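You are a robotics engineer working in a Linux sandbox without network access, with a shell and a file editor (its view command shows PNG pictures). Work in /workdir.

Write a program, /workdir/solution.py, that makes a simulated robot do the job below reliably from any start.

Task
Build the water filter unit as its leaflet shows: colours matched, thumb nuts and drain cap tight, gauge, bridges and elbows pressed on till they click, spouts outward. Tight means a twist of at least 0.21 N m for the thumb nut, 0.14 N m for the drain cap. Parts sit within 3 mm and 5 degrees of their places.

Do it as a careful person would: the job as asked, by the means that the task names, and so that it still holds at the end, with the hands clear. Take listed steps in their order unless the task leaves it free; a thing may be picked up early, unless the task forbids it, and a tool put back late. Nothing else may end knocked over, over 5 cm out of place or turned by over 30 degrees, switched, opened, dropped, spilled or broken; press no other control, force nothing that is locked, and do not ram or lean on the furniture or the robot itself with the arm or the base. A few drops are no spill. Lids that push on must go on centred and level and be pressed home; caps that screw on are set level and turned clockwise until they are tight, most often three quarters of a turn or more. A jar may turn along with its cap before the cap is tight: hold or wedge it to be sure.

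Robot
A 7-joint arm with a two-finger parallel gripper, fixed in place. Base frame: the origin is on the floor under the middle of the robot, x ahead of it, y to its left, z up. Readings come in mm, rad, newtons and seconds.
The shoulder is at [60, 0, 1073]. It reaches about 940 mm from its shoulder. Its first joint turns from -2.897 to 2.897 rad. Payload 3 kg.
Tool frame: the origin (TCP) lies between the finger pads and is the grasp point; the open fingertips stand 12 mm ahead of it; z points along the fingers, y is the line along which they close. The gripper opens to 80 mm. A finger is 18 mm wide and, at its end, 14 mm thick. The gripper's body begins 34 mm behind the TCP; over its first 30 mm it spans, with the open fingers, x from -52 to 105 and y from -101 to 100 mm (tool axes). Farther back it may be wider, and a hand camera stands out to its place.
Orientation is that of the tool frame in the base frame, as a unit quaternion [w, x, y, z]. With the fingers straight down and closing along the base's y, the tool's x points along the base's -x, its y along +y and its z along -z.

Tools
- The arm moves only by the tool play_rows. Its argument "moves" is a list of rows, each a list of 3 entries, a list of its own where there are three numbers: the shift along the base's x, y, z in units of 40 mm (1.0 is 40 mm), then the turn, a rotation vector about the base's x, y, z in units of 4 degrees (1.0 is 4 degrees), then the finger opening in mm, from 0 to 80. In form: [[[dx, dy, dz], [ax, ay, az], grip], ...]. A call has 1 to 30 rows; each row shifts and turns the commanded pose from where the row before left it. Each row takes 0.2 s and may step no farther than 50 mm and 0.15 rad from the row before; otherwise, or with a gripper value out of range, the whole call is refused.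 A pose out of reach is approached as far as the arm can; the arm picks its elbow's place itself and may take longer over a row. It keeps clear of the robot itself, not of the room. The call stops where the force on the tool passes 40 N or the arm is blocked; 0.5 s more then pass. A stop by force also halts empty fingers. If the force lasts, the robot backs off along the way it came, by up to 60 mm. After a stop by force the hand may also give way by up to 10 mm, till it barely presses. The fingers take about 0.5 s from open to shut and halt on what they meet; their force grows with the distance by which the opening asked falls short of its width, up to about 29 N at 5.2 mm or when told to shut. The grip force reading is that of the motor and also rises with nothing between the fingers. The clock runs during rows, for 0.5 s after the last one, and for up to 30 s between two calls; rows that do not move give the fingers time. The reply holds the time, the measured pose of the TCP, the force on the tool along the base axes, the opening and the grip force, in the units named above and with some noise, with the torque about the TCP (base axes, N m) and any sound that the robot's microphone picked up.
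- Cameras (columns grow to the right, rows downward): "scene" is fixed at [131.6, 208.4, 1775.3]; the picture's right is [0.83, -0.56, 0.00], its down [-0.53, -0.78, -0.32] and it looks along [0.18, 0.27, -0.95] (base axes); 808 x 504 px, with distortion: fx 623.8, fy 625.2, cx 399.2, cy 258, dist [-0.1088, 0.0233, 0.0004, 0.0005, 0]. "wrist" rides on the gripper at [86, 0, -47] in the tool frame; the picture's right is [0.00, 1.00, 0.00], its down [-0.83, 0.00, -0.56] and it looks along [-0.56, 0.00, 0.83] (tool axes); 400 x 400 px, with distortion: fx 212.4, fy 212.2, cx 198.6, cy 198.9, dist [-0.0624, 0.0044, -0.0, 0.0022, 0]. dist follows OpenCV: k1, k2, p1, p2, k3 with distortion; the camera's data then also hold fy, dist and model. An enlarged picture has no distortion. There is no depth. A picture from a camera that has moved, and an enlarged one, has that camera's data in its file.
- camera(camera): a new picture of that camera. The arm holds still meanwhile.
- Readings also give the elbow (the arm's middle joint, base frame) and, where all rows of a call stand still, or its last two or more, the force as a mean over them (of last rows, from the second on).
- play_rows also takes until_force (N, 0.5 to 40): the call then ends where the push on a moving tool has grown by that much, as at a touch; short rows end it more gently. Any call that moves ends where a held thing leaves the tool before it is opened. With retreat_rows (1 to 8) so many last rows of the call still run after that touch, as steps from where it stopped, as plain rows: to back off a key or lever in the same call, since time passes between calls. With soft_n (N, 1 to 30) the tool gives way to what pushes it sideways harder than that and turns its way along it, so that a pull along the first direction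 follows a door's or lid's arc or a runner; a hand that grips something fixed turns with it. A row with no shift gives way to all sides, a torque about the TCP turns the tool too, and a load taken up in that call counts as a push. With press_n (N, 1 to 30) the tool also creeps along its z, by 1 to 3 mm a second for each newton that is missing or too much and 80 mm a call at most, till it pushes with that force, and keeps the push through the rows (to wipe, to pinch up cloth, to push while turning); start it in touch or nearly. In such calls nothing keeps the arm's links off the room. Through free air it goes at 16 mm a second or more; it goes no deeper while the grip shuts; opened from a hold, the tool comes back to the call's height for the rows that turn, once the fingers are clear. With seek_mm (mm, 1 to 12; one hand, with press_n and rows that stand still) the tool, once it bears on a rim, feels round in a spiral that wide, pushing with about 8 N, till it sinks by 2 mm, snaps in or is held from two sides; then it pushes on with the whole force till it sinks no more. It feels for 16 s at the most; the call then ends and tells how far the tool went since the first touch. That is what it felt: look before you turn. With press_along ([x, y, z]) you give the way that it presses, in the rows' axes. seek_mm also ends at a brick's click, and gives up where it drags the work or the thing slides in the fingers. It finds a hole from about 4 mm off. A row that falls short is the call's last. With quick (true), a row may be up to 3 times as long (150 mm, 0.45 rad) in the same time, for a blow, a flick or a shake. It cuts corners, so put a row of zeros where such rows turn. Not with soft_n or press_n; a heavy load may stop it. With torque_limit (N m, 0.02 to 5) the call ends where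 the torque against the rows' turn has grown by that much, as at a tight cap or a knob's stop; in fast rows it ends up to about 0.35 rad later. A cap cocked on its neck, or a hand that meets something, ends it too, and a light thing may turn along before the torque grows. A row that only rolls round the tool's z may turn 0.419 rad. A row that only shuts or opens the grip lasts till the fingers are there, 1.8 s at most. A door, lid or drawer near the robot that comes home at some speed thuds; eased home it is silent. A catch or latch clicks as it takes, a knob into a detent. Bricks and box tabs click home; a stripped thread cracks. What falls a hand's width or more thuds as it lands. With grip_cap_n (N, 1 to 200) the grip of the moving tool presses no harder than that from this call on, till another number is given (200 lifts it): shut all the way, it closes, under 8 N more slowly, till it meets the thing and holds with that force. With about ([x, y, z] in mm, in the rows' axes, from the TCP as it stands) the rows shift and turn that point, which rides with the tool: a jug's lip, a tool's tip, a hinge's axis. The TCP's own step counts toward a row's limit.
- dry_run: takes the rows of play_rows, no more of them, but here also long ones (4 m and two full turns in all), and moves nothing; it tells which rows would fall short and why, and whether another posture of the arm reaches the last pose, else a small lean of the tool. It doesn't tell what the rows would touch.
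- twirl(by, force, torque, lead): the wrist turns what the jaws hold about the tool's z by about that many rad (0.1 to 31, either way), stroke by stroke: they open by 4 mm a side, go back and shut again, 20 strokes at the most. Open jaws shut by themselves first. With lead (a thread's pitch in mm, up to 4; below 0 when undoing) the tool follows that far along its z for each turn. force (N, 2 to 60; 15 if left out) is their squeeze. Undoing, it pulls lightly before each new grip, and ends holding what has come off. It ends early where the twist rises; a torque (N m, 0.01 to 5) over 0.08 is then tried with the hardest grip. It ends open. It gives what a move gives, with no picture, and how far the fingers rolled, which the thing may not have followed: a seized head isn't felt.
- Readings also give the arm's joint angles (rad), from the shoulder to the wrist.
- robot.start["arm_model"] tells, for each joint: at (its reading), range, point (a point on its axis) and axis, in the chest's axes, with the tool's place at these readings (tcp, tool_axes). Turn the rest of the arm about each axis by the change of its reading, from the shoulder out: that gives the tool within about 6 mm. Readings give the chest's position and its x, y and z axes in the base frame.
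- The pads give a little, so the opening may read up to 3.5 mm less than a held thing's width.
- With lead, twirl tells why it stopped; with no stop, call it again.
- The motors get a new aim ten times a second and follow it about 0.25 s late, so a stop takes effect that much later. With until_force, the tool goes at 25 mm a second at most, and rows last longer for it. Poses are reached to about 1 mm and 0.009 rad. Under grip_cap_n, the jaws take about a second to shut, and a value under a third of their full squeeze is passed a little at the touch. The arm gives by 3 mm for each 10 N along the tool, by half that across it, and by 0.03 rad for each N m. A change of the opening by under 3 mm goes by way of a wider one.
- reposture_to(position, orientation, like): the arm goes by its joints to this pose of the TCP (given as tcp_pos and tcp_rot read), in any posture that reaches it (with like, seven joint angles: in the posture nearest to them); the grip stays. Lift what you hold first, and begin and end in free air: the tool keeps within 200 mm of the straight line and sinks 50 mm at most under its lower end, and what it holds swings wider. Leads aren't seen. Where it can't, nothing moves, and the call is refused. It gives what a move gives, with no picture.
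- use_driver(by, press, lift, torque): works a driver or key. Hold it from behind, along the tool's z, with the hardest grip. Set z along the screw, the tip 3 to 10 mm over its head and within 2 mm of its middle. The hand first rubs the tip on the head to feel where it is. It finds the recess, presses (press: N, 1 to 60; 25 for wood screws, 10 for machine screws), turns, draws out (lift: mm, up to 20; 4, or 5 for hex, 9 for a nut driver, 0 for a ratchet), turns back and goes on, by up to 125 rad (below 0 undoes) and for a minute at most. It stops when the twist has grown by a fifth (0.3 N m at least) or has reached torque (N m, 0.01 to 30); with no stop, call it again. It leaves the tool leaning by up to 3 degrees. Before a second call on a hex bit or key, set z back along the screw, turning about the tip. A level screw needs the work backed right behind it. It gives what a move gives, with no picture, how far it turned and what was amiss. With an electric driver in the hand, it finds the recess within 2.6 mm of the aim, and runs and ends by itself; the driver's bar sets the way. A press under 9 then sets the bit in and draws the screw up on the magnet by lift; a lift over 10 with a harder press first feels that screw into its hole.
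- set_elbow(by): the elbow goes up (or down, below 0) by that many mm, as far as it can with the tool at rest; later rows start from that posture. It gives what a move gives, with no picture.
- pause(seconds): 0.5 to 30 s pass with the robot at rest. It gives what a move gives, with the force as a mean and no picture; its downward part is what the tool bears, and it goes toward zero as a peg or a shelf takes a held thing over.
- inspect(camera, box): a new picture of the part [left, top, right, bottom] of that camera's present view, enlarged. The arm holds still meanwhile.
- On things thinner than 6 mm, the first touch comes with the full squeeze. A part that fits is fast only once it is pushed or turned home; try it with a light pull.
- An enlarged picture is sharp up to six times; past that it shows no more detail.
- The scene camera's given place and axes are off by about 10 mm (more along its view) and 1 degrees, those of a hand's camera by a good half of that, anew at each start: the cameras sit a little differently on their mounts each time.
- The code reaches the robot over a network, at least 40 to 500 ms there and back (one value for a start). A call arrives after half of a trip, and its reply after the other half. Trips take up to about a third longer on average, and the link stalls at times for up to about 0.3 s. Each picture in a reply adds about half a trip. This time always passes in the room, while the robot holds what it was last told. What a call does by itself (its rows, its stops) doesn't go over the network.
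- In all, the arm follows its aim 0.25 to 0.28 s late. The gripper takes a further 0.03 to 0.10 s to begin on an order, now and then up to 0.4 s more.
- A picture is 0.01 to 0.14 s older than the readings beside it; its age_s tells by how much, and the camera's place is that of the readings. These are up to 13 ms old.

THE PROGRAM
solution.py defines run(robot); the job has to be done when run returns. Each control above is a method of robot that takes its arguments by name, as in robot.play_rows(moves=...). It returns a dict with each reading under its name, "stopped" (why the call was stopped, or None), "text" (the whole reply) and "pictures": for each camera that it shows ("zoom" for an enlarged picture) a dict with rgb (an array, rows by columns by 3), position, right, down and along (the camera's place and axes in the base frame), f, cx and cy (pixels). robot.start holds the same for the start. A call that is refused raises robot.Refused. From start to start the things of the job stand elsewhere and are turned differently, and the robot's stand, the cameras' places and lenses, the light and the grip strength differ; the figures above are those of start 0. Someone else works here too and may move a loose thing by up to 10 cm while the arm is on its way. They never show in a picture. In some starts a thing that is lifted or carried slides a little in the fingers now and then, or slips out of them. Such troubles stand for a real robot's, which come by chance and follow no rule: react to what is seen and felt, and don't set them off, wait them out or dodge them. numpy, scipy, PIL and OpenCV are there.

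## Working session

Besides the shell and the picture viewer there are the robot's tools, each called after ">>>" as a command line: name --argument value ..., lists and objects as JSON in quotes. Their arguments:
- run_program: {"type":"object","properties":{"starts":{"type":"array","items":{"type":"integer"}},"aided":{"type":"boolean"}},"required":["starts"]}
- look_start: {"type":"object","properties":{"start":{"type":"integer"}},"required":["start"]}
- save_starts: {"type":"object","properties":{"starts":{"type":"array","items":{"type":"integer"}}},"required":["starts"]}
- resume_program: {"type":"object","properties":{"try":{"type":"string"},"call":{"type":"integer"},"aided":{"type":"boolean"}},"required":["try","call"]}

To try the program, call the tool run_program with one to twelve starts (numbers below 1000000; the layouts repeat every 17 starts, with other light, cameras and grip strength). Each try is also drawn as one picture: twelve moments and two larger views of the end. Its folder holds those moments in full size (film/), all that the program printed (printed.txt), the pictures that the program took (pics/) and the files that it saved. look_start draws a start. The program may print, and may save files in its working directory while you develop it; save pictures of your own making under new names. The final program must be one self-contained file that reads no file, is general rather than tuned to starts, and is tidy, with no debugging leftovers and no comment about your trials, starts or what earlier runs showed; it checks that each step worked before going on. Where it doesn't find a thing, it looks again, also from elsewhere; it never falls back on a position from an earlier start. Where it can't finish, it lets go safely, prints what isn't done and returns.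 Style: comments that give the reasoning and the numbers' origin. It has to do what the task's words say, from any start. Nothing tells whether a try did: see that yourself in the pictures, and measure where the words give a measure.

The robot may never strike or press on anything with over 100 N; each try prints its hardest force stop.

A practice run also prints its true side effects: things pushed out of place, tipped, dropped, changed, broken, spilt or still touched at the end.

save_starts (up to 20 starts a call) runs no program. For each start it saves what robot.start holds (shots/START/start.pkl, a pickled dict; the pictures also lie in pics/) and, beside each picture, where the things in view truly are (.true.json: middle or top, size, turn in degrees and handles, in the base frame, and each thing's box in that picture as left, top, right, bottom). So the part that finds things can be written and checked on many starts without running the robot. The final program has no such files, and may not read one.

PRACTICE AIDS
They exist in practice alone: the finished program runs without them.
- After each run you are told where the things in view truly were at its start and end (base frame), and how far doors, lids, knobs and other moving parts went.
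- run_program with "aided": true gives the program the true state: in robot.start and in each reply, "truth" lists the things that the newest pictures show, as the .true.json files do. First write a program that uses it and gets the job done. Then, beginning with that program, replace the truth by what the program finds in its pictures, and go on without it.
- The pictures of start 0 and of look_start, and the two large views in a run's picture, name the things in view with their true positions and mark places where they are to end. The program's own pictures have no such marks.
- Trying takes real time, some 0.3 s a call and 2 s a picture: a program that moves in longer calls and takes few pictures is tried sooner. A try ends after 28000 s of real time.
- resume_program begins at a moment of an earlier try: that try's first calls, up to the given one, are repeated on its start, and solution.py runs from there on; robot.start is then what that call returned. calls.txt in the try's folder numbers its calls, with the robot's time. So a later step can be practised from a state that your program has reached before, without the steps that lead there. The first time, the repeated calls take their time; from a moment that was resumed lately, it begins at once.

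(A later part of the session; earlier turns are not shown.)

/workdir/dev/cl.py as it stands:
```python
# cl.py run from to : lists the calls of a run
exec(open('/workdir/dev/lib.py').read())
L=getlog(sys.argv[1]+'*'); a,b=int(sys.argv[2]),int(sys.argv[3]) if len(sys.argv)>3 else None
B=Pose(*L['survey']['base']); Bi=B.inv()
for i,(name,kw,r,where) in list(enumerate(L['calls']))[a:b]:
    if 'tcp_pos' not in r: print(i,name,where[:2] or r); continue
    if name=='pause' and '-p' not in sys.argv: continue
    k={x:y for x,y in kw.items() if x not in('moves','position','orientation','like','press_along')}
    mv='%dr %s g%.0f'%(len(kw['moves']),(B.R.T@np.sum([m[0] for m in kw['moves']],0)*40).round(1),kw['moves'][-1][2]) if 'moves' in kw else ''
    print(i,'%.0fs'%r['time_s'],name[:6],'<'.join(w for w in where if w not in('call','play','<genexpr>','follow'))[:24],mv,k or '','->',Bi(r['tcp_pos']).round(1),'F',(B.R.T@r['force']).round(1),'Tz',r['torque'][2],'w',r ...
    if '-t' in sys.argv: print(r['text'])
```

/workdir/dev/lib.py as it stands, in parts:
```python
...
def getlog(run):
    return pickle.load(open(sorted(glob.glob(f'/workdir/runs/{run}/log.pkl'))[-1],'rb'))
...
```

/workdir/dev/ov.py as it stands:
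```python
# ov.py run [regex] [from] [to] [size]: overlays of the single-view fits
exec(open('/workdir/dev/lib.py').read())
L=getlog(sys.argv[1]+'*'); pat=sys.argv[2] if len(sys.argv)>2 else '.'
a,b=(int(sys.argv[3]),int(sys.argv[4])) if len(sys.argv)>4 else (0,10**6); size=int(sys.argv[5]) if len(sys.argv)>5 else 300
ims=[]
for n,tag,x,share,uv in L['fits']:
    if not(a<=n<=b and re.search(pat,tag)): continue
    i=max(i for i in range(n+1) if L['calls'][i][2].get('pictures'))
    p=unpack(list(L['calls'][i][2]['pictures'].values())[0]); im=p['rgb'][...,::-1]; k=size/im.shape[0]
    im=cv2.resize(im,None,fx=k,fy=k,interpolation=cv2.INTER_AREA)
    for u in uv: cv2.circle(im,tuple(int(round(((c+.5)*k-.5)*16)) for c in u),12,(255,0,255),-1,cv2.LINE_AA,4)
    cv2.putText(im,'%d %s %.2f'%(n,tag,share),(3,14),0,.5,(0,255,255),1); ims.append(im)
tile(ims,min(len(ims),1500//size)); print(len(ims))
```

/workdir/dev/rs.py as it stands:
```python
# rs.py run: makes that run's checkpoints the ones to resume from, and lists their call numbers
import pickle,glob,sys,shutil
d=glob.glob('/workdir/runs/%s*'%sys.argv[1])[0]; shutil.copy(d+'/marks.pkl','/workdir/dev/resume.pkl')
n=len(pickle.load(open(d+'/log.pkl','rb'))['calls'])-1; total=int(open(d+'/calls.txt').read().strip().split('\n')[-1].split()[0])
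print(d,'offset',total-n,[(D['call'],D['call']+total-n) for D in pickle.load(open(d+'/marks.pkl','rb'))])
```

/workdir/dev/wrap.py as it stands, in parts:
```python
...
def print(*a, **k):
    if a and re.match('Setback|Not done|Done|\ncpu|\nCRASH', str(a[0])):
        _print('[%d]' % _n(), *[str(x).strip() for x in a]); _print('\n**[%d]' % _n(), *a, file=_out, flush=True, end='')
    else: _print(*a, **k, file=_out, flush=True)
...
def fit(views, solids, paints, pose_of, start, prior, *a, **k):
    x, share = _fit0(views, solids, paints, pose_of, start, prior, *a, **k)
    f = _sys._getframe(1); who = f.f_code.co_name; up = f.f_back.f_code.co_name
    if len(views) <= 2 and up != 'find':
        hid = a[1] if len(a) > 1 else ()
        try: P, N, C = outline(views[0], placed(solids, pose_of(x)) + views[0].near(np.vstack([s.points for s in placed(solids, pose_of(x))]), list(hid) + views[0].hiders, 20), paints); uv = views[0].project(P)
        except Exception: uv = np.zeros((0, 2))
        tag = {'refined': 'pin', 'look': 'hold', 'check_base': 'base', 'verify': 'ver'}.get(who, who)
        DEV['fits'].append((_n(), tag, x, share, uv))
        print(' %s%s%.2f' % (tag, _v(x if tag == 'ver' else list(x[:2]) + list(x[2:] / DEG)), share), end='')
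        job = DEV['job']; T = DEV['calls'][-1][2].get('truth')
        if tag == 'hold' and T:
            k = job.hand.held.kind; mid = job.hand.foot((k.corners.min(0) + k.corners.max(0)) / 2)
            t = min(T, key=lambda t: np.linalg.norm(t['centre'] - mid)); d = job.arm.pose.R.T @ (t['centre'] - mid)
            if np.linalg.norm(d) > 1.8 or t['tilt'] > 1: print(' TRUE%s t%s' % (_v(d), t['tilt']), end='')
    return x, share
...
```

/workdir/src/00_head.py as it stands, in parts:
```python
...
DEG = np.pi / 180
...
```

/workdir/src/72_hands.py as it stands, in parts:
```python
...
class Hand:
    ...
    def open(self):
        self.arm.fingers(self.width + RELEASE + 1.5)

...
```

```bash
cd /workdir; cat runs/023_start3/dev.txt | sed 's/,-\?0\.0)/)/g'; cat runs/023_start1/dev.txt | sed 's/,-\?0\.0)/)/g' | grep -E 'nut|cap|head|!!|TRUE'
```

```text
#116 thumb nut(268,99)>(-60,-210) c0.6 L20 s0.0 pin(0.2,0.9)0.85 hold(-0.9,0.3,0.7)1.00 hold(-1.0,0.5,1.0)0.96   REFUSED reposture_to it found no way there; nothing moved

#145 gauge(212,125) c0.6 L40 s0.0 pin(0.5,0.5)1.00 hold(0.2,0.1,-0.1)1.00 hold(2.0,-0.2,-0.5)0.59 aim(-1.9,1.3)0.86 SEEK end(1.3,-0.6,0.1) click ver(2.9,0.3,7.7)0.80
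#183 drain cap(235,23) c0.7 L0 s0.4 pin(1.2,0.3)0.98 hold(0.1,-0.3,0.6)0.94 hold(0.0,-0.2,0.4)1.00 aim(0.2,0.9)0.89 T(-7,16,16,27)False T(-5,24,48,49)True ver(0.0,0.0)0.00 base(0.0,-0.5,-0.1)1.00
#362 black cartridge(-296,-147) c0.0 L0 s0.0 pin(-0.2,-1.1)0.87 hold(0.3,-0.3,-0.4)0.93 hold(0.1,-0.4,-0.2)0.94 aim(-1.0,0.3)0.74 end(-0.1,1.0,-0.1) ver(-0.3,0.3,0.5)0.85
#401 teal cartridge(113,137) c0.0 L10 s0.0 pin(-2.3,-0.2)0.82 hold(0.1,0.1,-0.2)0.94 hold(-0.2,-0.1,-0.3)0.91 aim(-1.3,0.4)0.94 end(0.3,0.7,-0.1) ver(0.4,-0.2,0.1)0.86
#444 green cartridge(-234,119) c0.4 L0 s0.0 pin(-1.0,-0.5)0.87 hold(0.4,-0.6,-0.4)0.90 hold(0.1,-0.3,-0.2)0.95 aim(-0.7,0.6,0.1)0.89 end(-0.3,0.7) ver(-0.4,-0.1,-0.1)0.72
#482 orange cartridge(26,152) c0.5 L0 s0.0 pin(-1.6,0.4)0.83 hold(0.3,-0.3,-0.2)0.96 hold(0.7,-0.4,-0.3)0.90 aim(-1.2,0.3)0.97 end(-0.6,0.2,0.2) ver(-0.2,0.8,0.3)0.97 base(0.2,-0.0)0.99
#526 seal ring(-286,54) c0.1 L0 s0.0 pin(-1.0,1.1)0.98 hold(0.4,-0.4,-0.5)0.99 hold(0.0,-0.8,-0.8)1.00 aim(0.3,0.9)0.94 end(-0.1,0.6,-0.1) ver(-0.1,-0.4,-0.4)0.94
#561 seal ring(-254,-43) c0.1 L0 s0.0 pin(-0.8,0.8)0.99 hold(0.2,-0.5,-0.2)0.98 hold(0.5,-0.3,-0.7)1.00 aim(-0.2,0.6)0.88 end(-0.6,0.8,-0.1) ver(-0.4,0.0,0.5)0.96
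#597 seal ring(-235,14) c0.1 L0 s0.0 pin(-0.9,0.9)1.00 hold(0.1,-0.5,-0.5)0.99 hold(0.1,-0.6,-0.6)0.99 aim(0.3,0.3)0.80 end(-0.1,1.6,-0.1) ver(-0.9,0.1,0.5)0.97
#639 seal ring(-168,-103) c0.1 L0 s0.0 pin(-2.3,0.2)1.00 hold(0.5,-0.2,-1.4)1.00 hold(0.5,-0.3,-0.4)1.00 aim(-0.4,0.2)0.76 end(-0.0,0.8,-0.2) ver(-0.5,-0.1,0.5)1.00 base(-0.2,-0.1)0.99
#678 head(77,-111) c0.8 L0 s0.0 pin(2.4,-0.1,-7.2)0.12
**[687] Setback: the head isn't where it was base(0.0,0.2)0.99
#702 head(-1,-102) c2.2 L0 s0.0 SW pin(-1.1,0.0,0.1)0.87 hold(-0.4,0.5,-0.2)0.80 hold(-0.5,0.4,-0.2)0.60 end(-0.0,0.0,-0.2) ver(0.2,0.3,-0.3)0.72 base(0.0,-0.0)1.00
#741 thumb nut(-59,-210) c0.0 L0 s0.0 pin(0.2,-0.1)0.96 hold(-1.2,0.2,0.2)0.90 hold(-0.5,0.2,0.2)0.97 aim(-0.4,-0.3)0.67 T(4,0,8,26,32,44)True ver(-0.5,0.2,0.2)1.00
#834 thumb nut(203,-198) c0.0 L0 s0.0 pin(0.7,-0.9)0.95 hold(-1.0,0.2,0.3)0.92 hold(-0.8,-0.2,0.3)0.99 aim(0.5,0.9,-0.1)0.56 T(-4,21,23,27,52,46)True ver(-0.2,0.1,-0.5)0.78 base(0.5,1.5,-0.4)1.00
#934 bridge(127,-204) c0.0 L0 s0.0 pin(1.2,0.1,-0.1)0.93 hold(-0.6,-0.2,0.1)0.99 TRUE(-50.9,47.5,0.3) t0 hold(-0.1,-0.1,-0.1)0.62 TRUE(54.9,0.4,61.6) t0 aim(-0.5,-0.0,-0.1)0.76 SEEK end(-0.4,-0.2,-0.3) click ver(0.0,0.0)0.00
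#967 bridge(59,-193) c0.0 L0 s0.0 pin(1.2,0.8,-0.3)0.91 hold(0.1,-0.7,0.4)1.00 hold(-0.2,-0.5,-0.4)0.68 aim(-0.4,-0.1)0.72 SEEK end(-0.6,0.2,-0.9) click ver(0.0,0.0)0.00
#1002 bridge(-132,-206) c0.0 L0 s0.0 pin(1.3,-0.2,0.6)0.89 hold(-0.4,-0.1,0.9)0.72 hold(-0.0,-0.1,-0.2)0.65 aim(-0.5,-0.0,0.1)0.87 end(0.0,0.2) click ver(0.0,0.0)0.00 base(-0.1,-0.0)1.00
#1042 red elbow(5,-216) c0.0 L0 s0.0 pin(0.5,-0.4,2.7)0.79 hold(-1.9,0.2,3.6)1.00 TRUE(-123.2,-138.5,-19.7) t0 hold(0.0,-0.0,3.2)0.96 TRUE(-40.2,1.7,48.6) t0 aim(-0.0,-0.4)0.68 end(-0.8,-0.1,-0.3) click ver(0.0,0.0)0.00
#1075 blue elbow(200,-20) c0.4 L20 s0.0 pin(0.2,-0.1,2.6)0.79 hold(-0.7,0.3,-2.9)0.87 TRUE(-79.6,125.5,8.0) t0 hold(-0.5,0.8,-1.5)0.84 TRUE(51.8,-0.6,32.7) t0 aim(0.7,-1.2)0.56 SEEK end(-1.5,0.2,-0.3) click ver(0.2,0.3,-0.5)0.86 base(0.3,0.1)1.00
**[1118] 
cpu 175 s, calls 1119, pictures 177#116 thumb nut(178,159)>(135,-120) c0.5 L20 s0.0 pin(-0.7,0.1)0.82 hold(-0.8,0.8,4.1)0.70 TRUE(-2.2,0.4,0.4) t0 hold(0.1,0.1,-0.3)0.48 TRUE(-1.7,-0.1,0.9) t0
#142 thumb nut(227,235)>(-285,-90) c0.3 L20 s0.0 pin(-0.4,0.8)0.99 hold(-0.3,0.6,2.6)0.61 hold(-0.4,0.8,2.4)0.58
#203 drain cap(161,-181) c0.5 L0 s0.0 pin(1.9,0.9)0.93 hold(-0.8,0.2,0.8)0.94 hold(-0.1,-0.0,-0.7)1.00 aim(0.7,1.6,-0.1)0.91 SEEK T(-6,13,17,21)False T(-5,15,47,51)True ver(0.0,0.0)0.00 base(-0.5,0.1)1.00
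#650 head(-73,-113) c1.3 L0 s0.0 pin(0.2,0.1,0.1)0.88 hold(0.0,0.5,-0.2)0.84 hold(-1.1,0.9,-0.3)0.66 !![677 play_r] stopped in row 7: the force on the tool passed its limit at 40 N (the readings are from after the stop); the c end(-0.1,0.4,0.2) ver(-0.1,0.1,-0.1)0.76 base(0.2,-0.2)1.00
#687 thumb nut(-285,-90) c0.0 L0 s0.0 pin(-1.4,-1.5)0.90 hold(-0.8,0.4,0.4)0.98 hold(-0.5,-0.3,0.6)0.93 aim(0.0,0.3)0.67 T(-7,8,2,18,21,7,24,36,48)True ver(-0.8,0.0,-0.6)1.00
#783 thumb nut(135,-120) c0.0 L0 s0.0 pin(-0.6,0.4)0.95 hold(-0.2,0.2,0.5)0.91 hold(0.1,-0.3,0.6)0.82 aim(1.4,1.6,-0.1)0.59 T(-10,14,10,16,16,34,42)True ver(-0.6,0.3,-1.4)0.76 base(0.2,1.1,-0.4)1.00
#918 bridge(-1,-166) c0.0 L0 s0.0 pin(0.8,-1.3,-1.3)0.81 hold(0.3,-0.4,1.6)0.96 TRUE(-117.0,63.6,0.4) t0 hold(0.2,-0.1,0.1)0.78 TRUE(-0.3,-0.7,60.9) t0 aim(-0.5,-0.1,0.2)0.64 end(-0.3,0.6,-0.4) click ver(0.0,0.0)0.00
#992 blue elbow(196,-105) c0.0 L0 s0.0 pin(0.9,-0.9,1.2)0.71 hold(0.5,-0.7,-3.1)0.77 TRUE(-84.8,136.3,-19.9) t0 hold(1.3,0.2,-0.7)0.87 TRUE(37.9,-1.4,47.8) t0 aim(-0.4,0.3)0.54 end(-0.4,0.7,-0.4) click ver(0.5,0.4,-0.9)0.74
#1025 red elbow(95,-175) c0.1 L0 s0.0 pin(1.2,-0.7,0.9)0.77 hold(0.1,-0.0,-2.8)1.00 TRUE(-152.9,-15.8,-20.0) t0 hold(0.9,-0.5,-2.0)1.00 TRUE(-46.2,0.1,39.7) t0 aim(-1.4,2.5,-0.1)0.71 SEEK end(0.9,-0.5,-0.1) click ver(-0.2,-0.4,0.2)0.81 base(-0.2,0.1)1.00
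```

View /workdir/runs/023_start3/film.png

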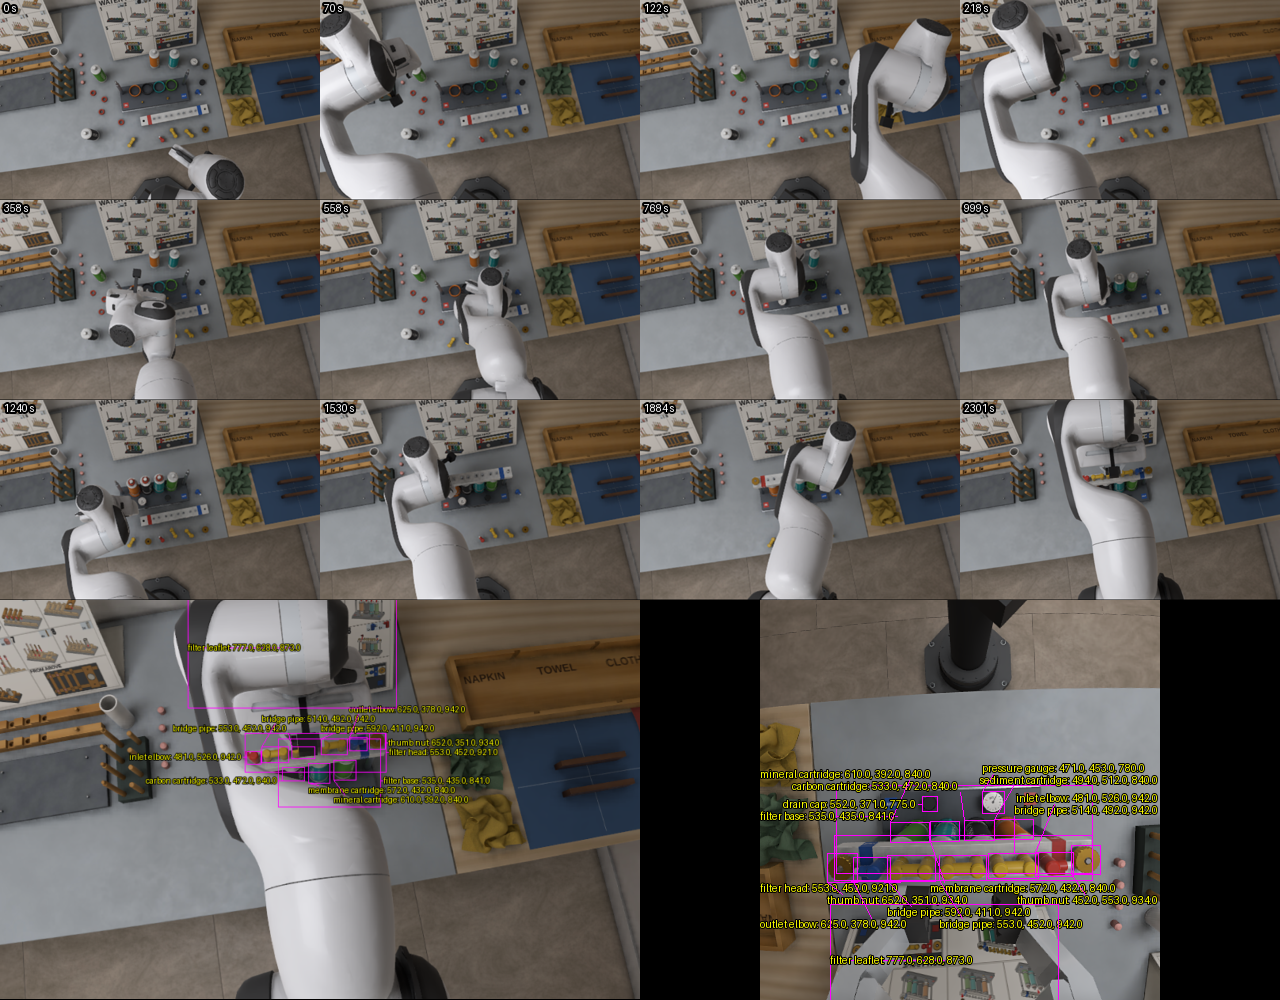

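```bash
cd /workdir; export OMP_NUM_THREADS=1; sed -i 's/^            if np.linalg.norm(d) > 1.8 or t/            if 25 > np.linalg.norm(d) > 1.8 or t/' dev/wrap.py; cat runs/023_start13/dev.txt runs/023_start14/dev.txt| sed 's/,-\?0\.0)/)/g; s/ TRUE([^)]*[0-9][0-9]\.[^)]*) t0//g' | grep -E 'nut|cap|head|!!|TRUE|\*\*|black|REF' | cut -c1-260; python3 dev/cl.py 023_start1/ 672 681 | cut -c1-200
```

```text
#116 drain cap(230,94)>(-180,-210) c1.4 L20 s0.0 pin(-0.6,1.3)0.69 hold(-1.3,1.0,-0.2)0.82 hold(-1.3,1.0,-0.4)0.97
**[153] Setback: the seal ring isn't where it was base(0.2,-0.1)1.00
#227 drain cap(-181,-210) c0.6 L0 s0.0 pin(-0.4,0.2)0.96 hold(0.4,-0.1,-0.5)0.90 hold(0.0,0.0)0.00 aim(0.9,1.3,-0.1)0.98 T(-11,13,18,20,19)True ver(0.0,0.0)0.00 base(-0.9,0.1)1.00
#377 black cartridge(-337,-112) c0.0 L0 s0.0 pin(-0.8,-1.6)0.91 hold(0.2,-0.4,-0.4)0.97 hold(0.3,-0.3,-0.1)0.91 aim(-0.8,-0.3,-0.1)0.95 end(-0.6,0.5) ver(0.1,0.1,0.2)0.89
#585 seal ring(-273,-213) c0.1 L0 s0.0 pin(-0.7,-0.6)1.00 hold(0.3,-0.7,-0.8)0.98 TRUE(0.7,0.3,-1.7) t0 hold(0.5,-0.6,-1.3)0.99 aim(-0.6,0.2)0.78 end(-0.6,1.3,-1.0) ver(0.4,0.0,0.6)1.00
#618 seal ring(-29,-211) c0.2 L0 s0.0 pin(-0.4,-0.4)1.00 hold(-0.5,-0.9,-0.9)0.96 hold(-0.8,-0.5,-0.9)0.97 TRUE(-0.1,0.6,-2.0) t0 aim(0.5,0.0)0.81 end(-0.5,0.6,-0.9) ver(0.0,0.0,0.5)0.93 base(0.1,-0.2)1.00
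#657 head(2,-112) c0.5 L0 s0.0 pin(0.6,0.2,0.1)0.90 hold(-0.0,0.2,0.3)0.80 hold(-0.4,-0.3,0.6)0.67 end(0.1,1.0,0.1) ver(0.3,0.4,0.6)0.79 base(-0.1,0.3)1.00
#702 thumb nut(195,-115) c0.0 L0 s0.0 pin(0.7,0.1)0.91 hold(-0.7,0.3,0.4)0.94 hold(-0.7,-0.0,0.2)0.86 aim(0.0,-0.1)0.70 T(-5,12,14,21,24,42,45)True ver(-0.6,0.2,-0.3)1.00
#797 thumb nut(241,24) c0.4 L0 s0.4 pin(0.8,0.9)0.97 hold(-0.6,-0.3,-0.1)0.98 hold(-0.8,-1.5,-1.0)0.99 TRUE(1.8,-0.1,-4.1) t1 aim(3.4,-3.3)0.34
**[822] Setback: the thumb nut's seat isn't where it was hold(-0.8,-1.0,0.4)0.25 TRUE(2.2,-0.2,-3.2) t1 base(-0.3,-0.2)1.00
#840 thumb nut(235,36) c0.4 L0 s0.4 pin(-2.1,-0.3)0.92 hold(-0.7,0.2,0.8)0.84 hold(-0.9,0.1,0.8)1.00 aim(0.9,1.7)0.59 T(4,12,16,18,22,22,47,54)True ver(-0.2,0.1,-0.8)1.00 base(0.0,0.1)1.00
**[1124] 
#126 drain cap(5,118)>(30,-180) c1.3 L10 s0.0 pin(0.4,0.0)0.84 hold(-1.4,0.4,-0.2)0.86 hold(0.1,0.0,0.3)1.00
#151 thumb nut(137,108)>(-225,-45) c0.8 L20 s0.0 pin(0.3,0.1)0.79 hold(-1.2,0.2,0.7)0.96 hold(-1.2,0.2,0.6)0.98
#238 drain cap(30,-180) c0.5 L0 s0.0 pin(0.6,0.1)0.92 hold(-1.3,0.4,0.4)0.91 hold(0.1,0.1,0.5)1.00 aim(0.2,-0.3)0.98 T(2,10,27,19)True ver(0.0,0.0)0.00 base(-0.0,-1.3,-0.5)0.69
#421 black cartridge(-91,136) c0.1 L0 s0.0 pin(-0.4,-0.8)0.86 hold(0.3,0.2,-0.3)0.91 hold(0.4,-0.0,-0.6)0.96 aim(0.0,0.0)0.00
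**[444] Setback: the black cartridge's seat isn't where it was hold(0.2,0.2,-0.3)0.94 base(-0.3,-0.2,0.1)1.00
#461 black cartridge(-85,134) c0.1 L0 s0.0 pin(-0.2,-0.3)0.86 hold(0.2,0.0,-0.4)0.92 hold(0.1,-0.3,-0.6)0.90 aim(0.0,0.0)0.00
**[484] Setback: the black cartridge's seat isn't where it was hold(0.3,-0.3,-0.4)0.95 base(-0.1,0.0)1.00
#501 black cartridge(-85,133) c0.1 L0 s0.0 pin(0.2,0.0)0.78 hold(-0.0,0.2,-0.5)0.92 hold(0.3,0.0,-0.9)0.85 aim(-0.1,1.5,-0.1)0.35
**[524] Setback: the black cartridge's seat isn't where it was hold(0.2,-0.2,-0.4)0.95 base(0.0,0.2)1.00
#541 black cartridge(-85,133) c0.1 L0 s0.0 pin(0.1,0.1)0.79 hold(0.0,-0.2,-0.6)0.92 hold(0.1,-0.3,-0.7)0.88 aim(0.4,0.4)0.38
**[564] Setback: the black cartridge's seat isn't where it was
**[564] Traceback (most recent call last):
  File "/workdir/dev/cl.py", line 3, in <module>
    L=getlog(sys.argv[1]+'*'); a,b=int(sys.argv[2]),int(sys.argv[3]) if len(sys.argv)>3 else None
  File "<string>", line 69, in getlog
IndexError: list index out of range
```

```bash
cd /workdir; export OMP_NUM_THREADS=1; cat > dev/tq.py <<'E'
exec(open('/workdir/dev/lib.py').read())
for run in sys.argv[1:]:
    L=getlog(run); C=L['calls']; prev=None; line=''
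    for i,(name,kw,r,where) in enumerate(C):
        if 'tcp_pos' not in r: continue
        if 'screw' in where and 'roll' in where and kw['moves'][0][2]==0:
            d=(r['joint angles'][6]-prev['joint angles'][6])/DEG; want=-np.sum([m[1][2] for m in kw['moves']])*4
            if 'tighten' in where: line+=' %.0f:%.0f'%(d,r['torque'][2]*100)
            else: line+=' |%.0f%s:%.0f'%(d,'/%.0f'%want*bool(r['stopped']),r['torque'][2]*100)
        if 'let_go' in where and line: print(run,i,line,'z%.1f'%(prev['tcp_pos'][2]-740),'grip',prev['grasp_force']); line=''
        prev=r
E
python3 dev/tq.py 023_start3 023_start1 023_start13 023_start14
```

```text
023_start3 353  |49:-2 |48:4 |48:2 |49:1 |48:0 |48:-2 |48:4 |48:0 |49:-1 |48:-2 |48:-2 |49:-1 |48:0 |49:-1 |47:-1 |49:-3 |48:-2 |48:0 |42/56:-7 3:16 4:16 3:27 |1/57:-5 3:24 3:48 3:49 z45.2 grip 40.7
023_start3 831  |213:-1 |63:2 |208:4 |69:0 |208:5 |69:5 |208:1 |69:-4 |208:-2 |68:-3 |209:-2 |69:-1 |208:1 |69:1 |148/218:4 4:0 4:8 3:26 4:32 3:44 z202.8 grip 41.2
023_start3 925  |211:-4 |63:0 |212:-5 |63:-1 |211:0 |63:0 |212:0 |63:2 |211:-1 |63:0 |211:0 |63:-3 |211:0 |63:4 |136/223:-4 4:21 4:23 4:27 4:52 4:46 z202.4 grip 41.5
023_start1 354  |47:1 |46:0 |46:-4 |47:-1 |47:0 |47:0 |47:3 |46:4 |48:1 |47:0 |46:2 |46:4 |48:-1 |47:-3 |46:3 |46:1 |46:0 |48:2 |43/56:-6 3:13 4:17 3:21 |1/56:-5 3:15 3:47 4:51 z44.9 grip 35.8
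023_start1 780  |220:4 |66:-1 |214:-1 |71:0 |219:1 |66:-1 |219:0 |65:-6 |215:-3 |71:-4 |218:1 |66:-3 |214:1 |71:-3 |136/218:-7 3:8 4:2 4:18 4:21 4:7 4:24 4:36 4:48 z202.0 grip 35.9
023_start1 875  |217:-1 |64:4 |211:3 |69:3 |211:-2 |70:0 |211:0 |70:-5 |211:-1 |70:-1 |211:-1 |69:3 |212:-2 |69:-3 |127/218:-10 3:14 4:10 4:16 4:16 4:34 4:42 z202.4 grip 35.7
023_start13 368  |49:2 |48:1 |48:2 |48:1 |48:2 |48:3 |47:-5 |48:6 |48:2 |47:4 |48:4 |47:-2 |47:-3 |48:-1 |48:-3 |47:1 |48:-2 |48:2 |38/56:-11 3:13 4:18 3:20 4:19 z43.9 grip 35.2
023_start13 794  |213:0 |63:0 |212:-6 |63:-3 |212:-2 |63:4 |212:1 |63:-1 |213:0 |63:5 |212:5 |64:1 |212:1 |63:-4 |165/223:-5 4:12 4:14 4:21 4:24 4:42 4:45 z201.9 grip 35.0
023_start13 933  |217:-1 |65:4 |211:3 |69:0 |211:-1 |69:0 |210:-3 |69:1 |211:1 |69:1 |211:-6 |70:-1 |211:4 |69:4 |149/218:4 4:12 4:16 4:18 4:22 4:22 4:47 4:54 z201.6 grip 35.1
023_start14 374  |51:1 |50:-3 |50:-2 |50:1 |50:2 |50:3 |50:3 |50:2 |49:1 |50:3 |50:1 |50:3 |49:-3 |50:0 |50:2 |50:0 |50:1 |43/59:2 3:10 3:27 3:19 z43.3 grip 26.1
```

```bash
cd /workdir; export OMP_NUM_THREADS=1; sed -i "s/L=getlog(sys.argv\[1\]+'\*')/L=getlog(sys.argv[1]+'*'*('start' not in sys.argv[1]))/" dev/cl.py dev/ov.py; python3 dev/cl.py 023_start1 672 681 | cut -c1-200; python3 dev/cl.py 023_start1 677 678 -t | tail -2;  python3 dev/cl.py 023_start3 728 735 | cut -c1-200; python3 dev/cl.py 023_start13 686 694 | cut -c1-200; grep -h -o 'end([^)]*)' runs/023_start14/dev.txt | tr '\n' ' '; python3 dev/ov.py 023_start3 'ver|aim' 930 1120 300
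```

```text
672 inspect ['zoom', 'look']
673 973s play_r lower<fit<carry_out<_car 3r [  0.2   0.2 -23.1] g0 {'until_force': 3.5} -> [  0.5  23.8 234.5] F [-0.3 -1.5 -1.7] Tz 0.02 w 41.4 
674 974s repost settle<lower<fit<carry_o   -> [ -0.2  23.  233.2] F [ 0.  -0.3 -2.7] Tz 0.0 w 41.4 
676 977s play_r stand<press<enter<fit<ca 8r [0. 0. 0.] g0 {'press_n': 4} -> [ -0.2  23.2 219.8] F [-0.4  0.1 -2.2] Tz 0.02 w 41.4 
677 979s play_r stand<press<push<_push2< 10r [0. 0. 0.] g0 {'press_n': 13} -> [ -0.3  23.3 192. ] F [ 0.6 -0.3 -1.4] Tz 0.01 w 41.4 stopped in row 7: the force on the tool 
678 980s play_r stand<fingers<open<let_g 1r [0. 0. 0.] g52  -> [ -0.2  23.3 192.1] F [-0.1 -0.4 -0.2] Tz -0.01 w 51.5 
679 981s play_r rise<let_go<fit<carry_ou 4r [ 0.   0.  28.8] g52  -> [  0.1  23.4 220.3] F [ 0.4  0.  -0.4] Tz -0.02 w 51.5 
stops so far: 1, the hardest at 40 N
stopped in row 7: the force on the tool passed its limit at 40 N (the readings are from after the stop); the commanded pose is now the measured one
728 1402s repost settle<lower<fit<carry_o   -> [ -0.8  22.4 234.6] F [ 0.1  0.3 -2.5] Tz -0.01 w 41.4 
730 1407s play_r stand<press<enter<fit<ca 8r [0. 0. 0.] g0 {'press_n': 4} -> [ -0.7  22.3 221.2] F [-0.8 -0.2 -2.3] Tz 0.0 w 41.4 
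731 1410s play_r stand<press<push<_push2< 10r [0. 0. 0.] g0 {'press_n': 13} -> [ -0.7  22.4 192.5] F [-0.4 -3.8  9.6] Tz 0.09 w 41.4 
732 1412s play_r stand<fingers<open<let_g 1r [0. 0. 0.] g52  -> [ -0.7  22.2 192.6] F [ 0.9 -0.6 -0.2] Tz 0.01 w 52.4 
733 1414s play_r rise<let_go<fit<carry_ou 4r [ 0.   0.  27.9] g52  -> [ -0.6  22.  215. ] F [0.3 0.3 0. ] Tz -0.02 w 52.4 
687 1118s repost settle<lower<fit<carry_o   -> [ -5.1  16.4 233.2] F [-0.2 -0.4 -2.1] Tz 0.01 w 42.0 
689 1120s repost settle<lower<fit<carry_o   -> [ -5.1  16.9 233.3] F [ 0.  -0.4 -2.5] Tz 0.05 w 42.0 
691 1124s play_r stand<press<enter<fit<ca 8r [0. 0. 0.] g0 {'press_n': 4} -> [ -5.1  17.2 219.2] F [ 0.2  0.4 -2.3] Tz -0.01 w 42.0 
692 1126s play_r stand<press<push<_push2< 10r [0. 0. 0.] g0 {'press_n': 13} -> [ -5.2  17.7 191.8] F [ 0.5 -2.  11.2] Tz 0.08 w 42.0 
693 1128s play_r stand<fingers<open<let_g 1r [0. 0. 0.] g52  -> [ -5.   17.6 191.9] F [ 0.5  0.3 -1.2] Tz -0.01 w 52.6 
end(0.1,0.2,-0.1) end(-0.3,0.3,0.2) 10
```

View /workdir/dev/t.png

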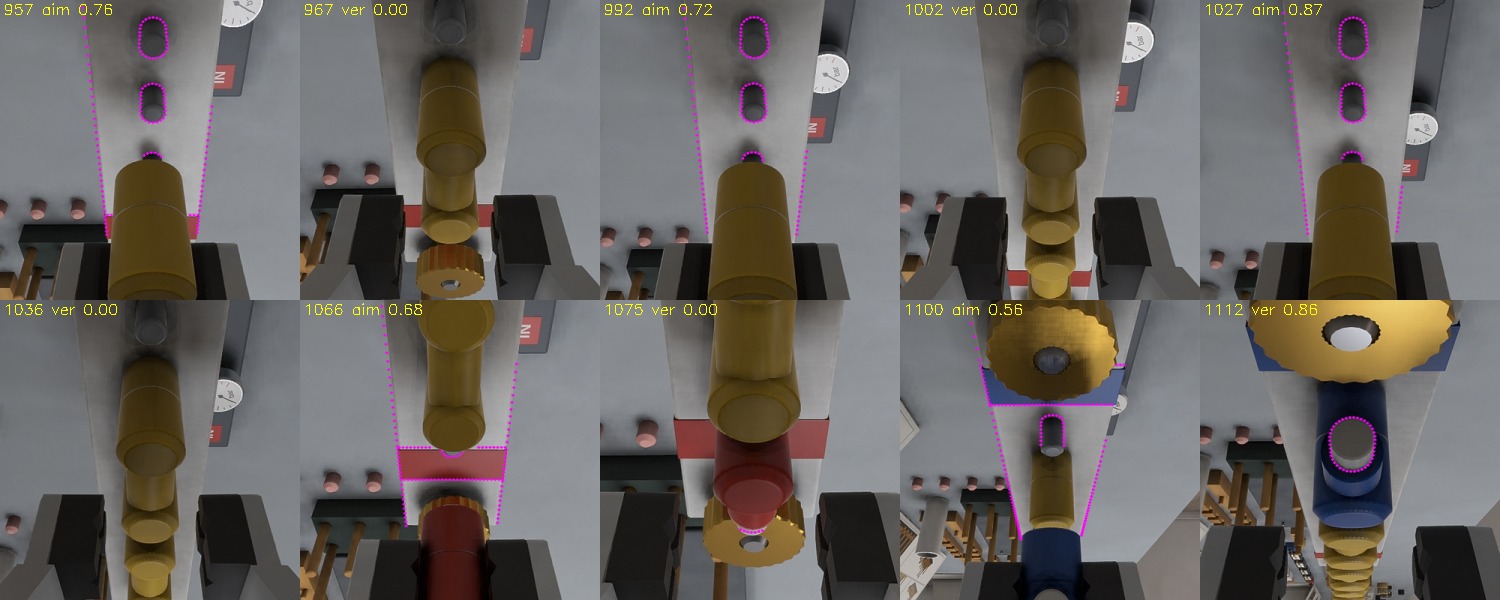

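```bash
cd /workdir; export OMP_NUM_THREADS=1; python3 dev/ov.py 023_start14 'aim' 200 570 300; cp dev/t.png /tmp/t1.png; python3 dev/ov.py 023_start13 'pin|hold|aim' 790 830 300; cp dev/t.png /tmp/t2.png; python3 - <<'E'
import cv2,numpy as np
a,b=cv2.imread('/tmp/t1.png'),cv2.imread('/tmp/t2.png'); w=max(a.shape[1],b.shape[1])
cv2.imwrite('/workdir/dev/t.png',np.vstack([np.pad(i,((0,0),(0,w-i.shape[1]),(0,0))) for i in (a,b)]))
E
grep -A2 '^#14[0-9]' runs/023_start13/dev.txt | cut -c1-200
```

```text
7
5
#142 seal ring(-33,104)>(-30,-210) c0.6 L10 s0.4 pin(0.0,0.0,0.0)0.00
**[153] Setback: the seal ring isn't where it was base(0.2,-0.1,-0.0)1.00
#168 seal ring(26,134)>(-30,-210) c1.3 L0 s0.0 pin(-0.0,1.4,-0.0)1.00 hold(0.4,-0.3,-0.8)0.95 hold(0.7,-0.1,-0.6)1.00
```

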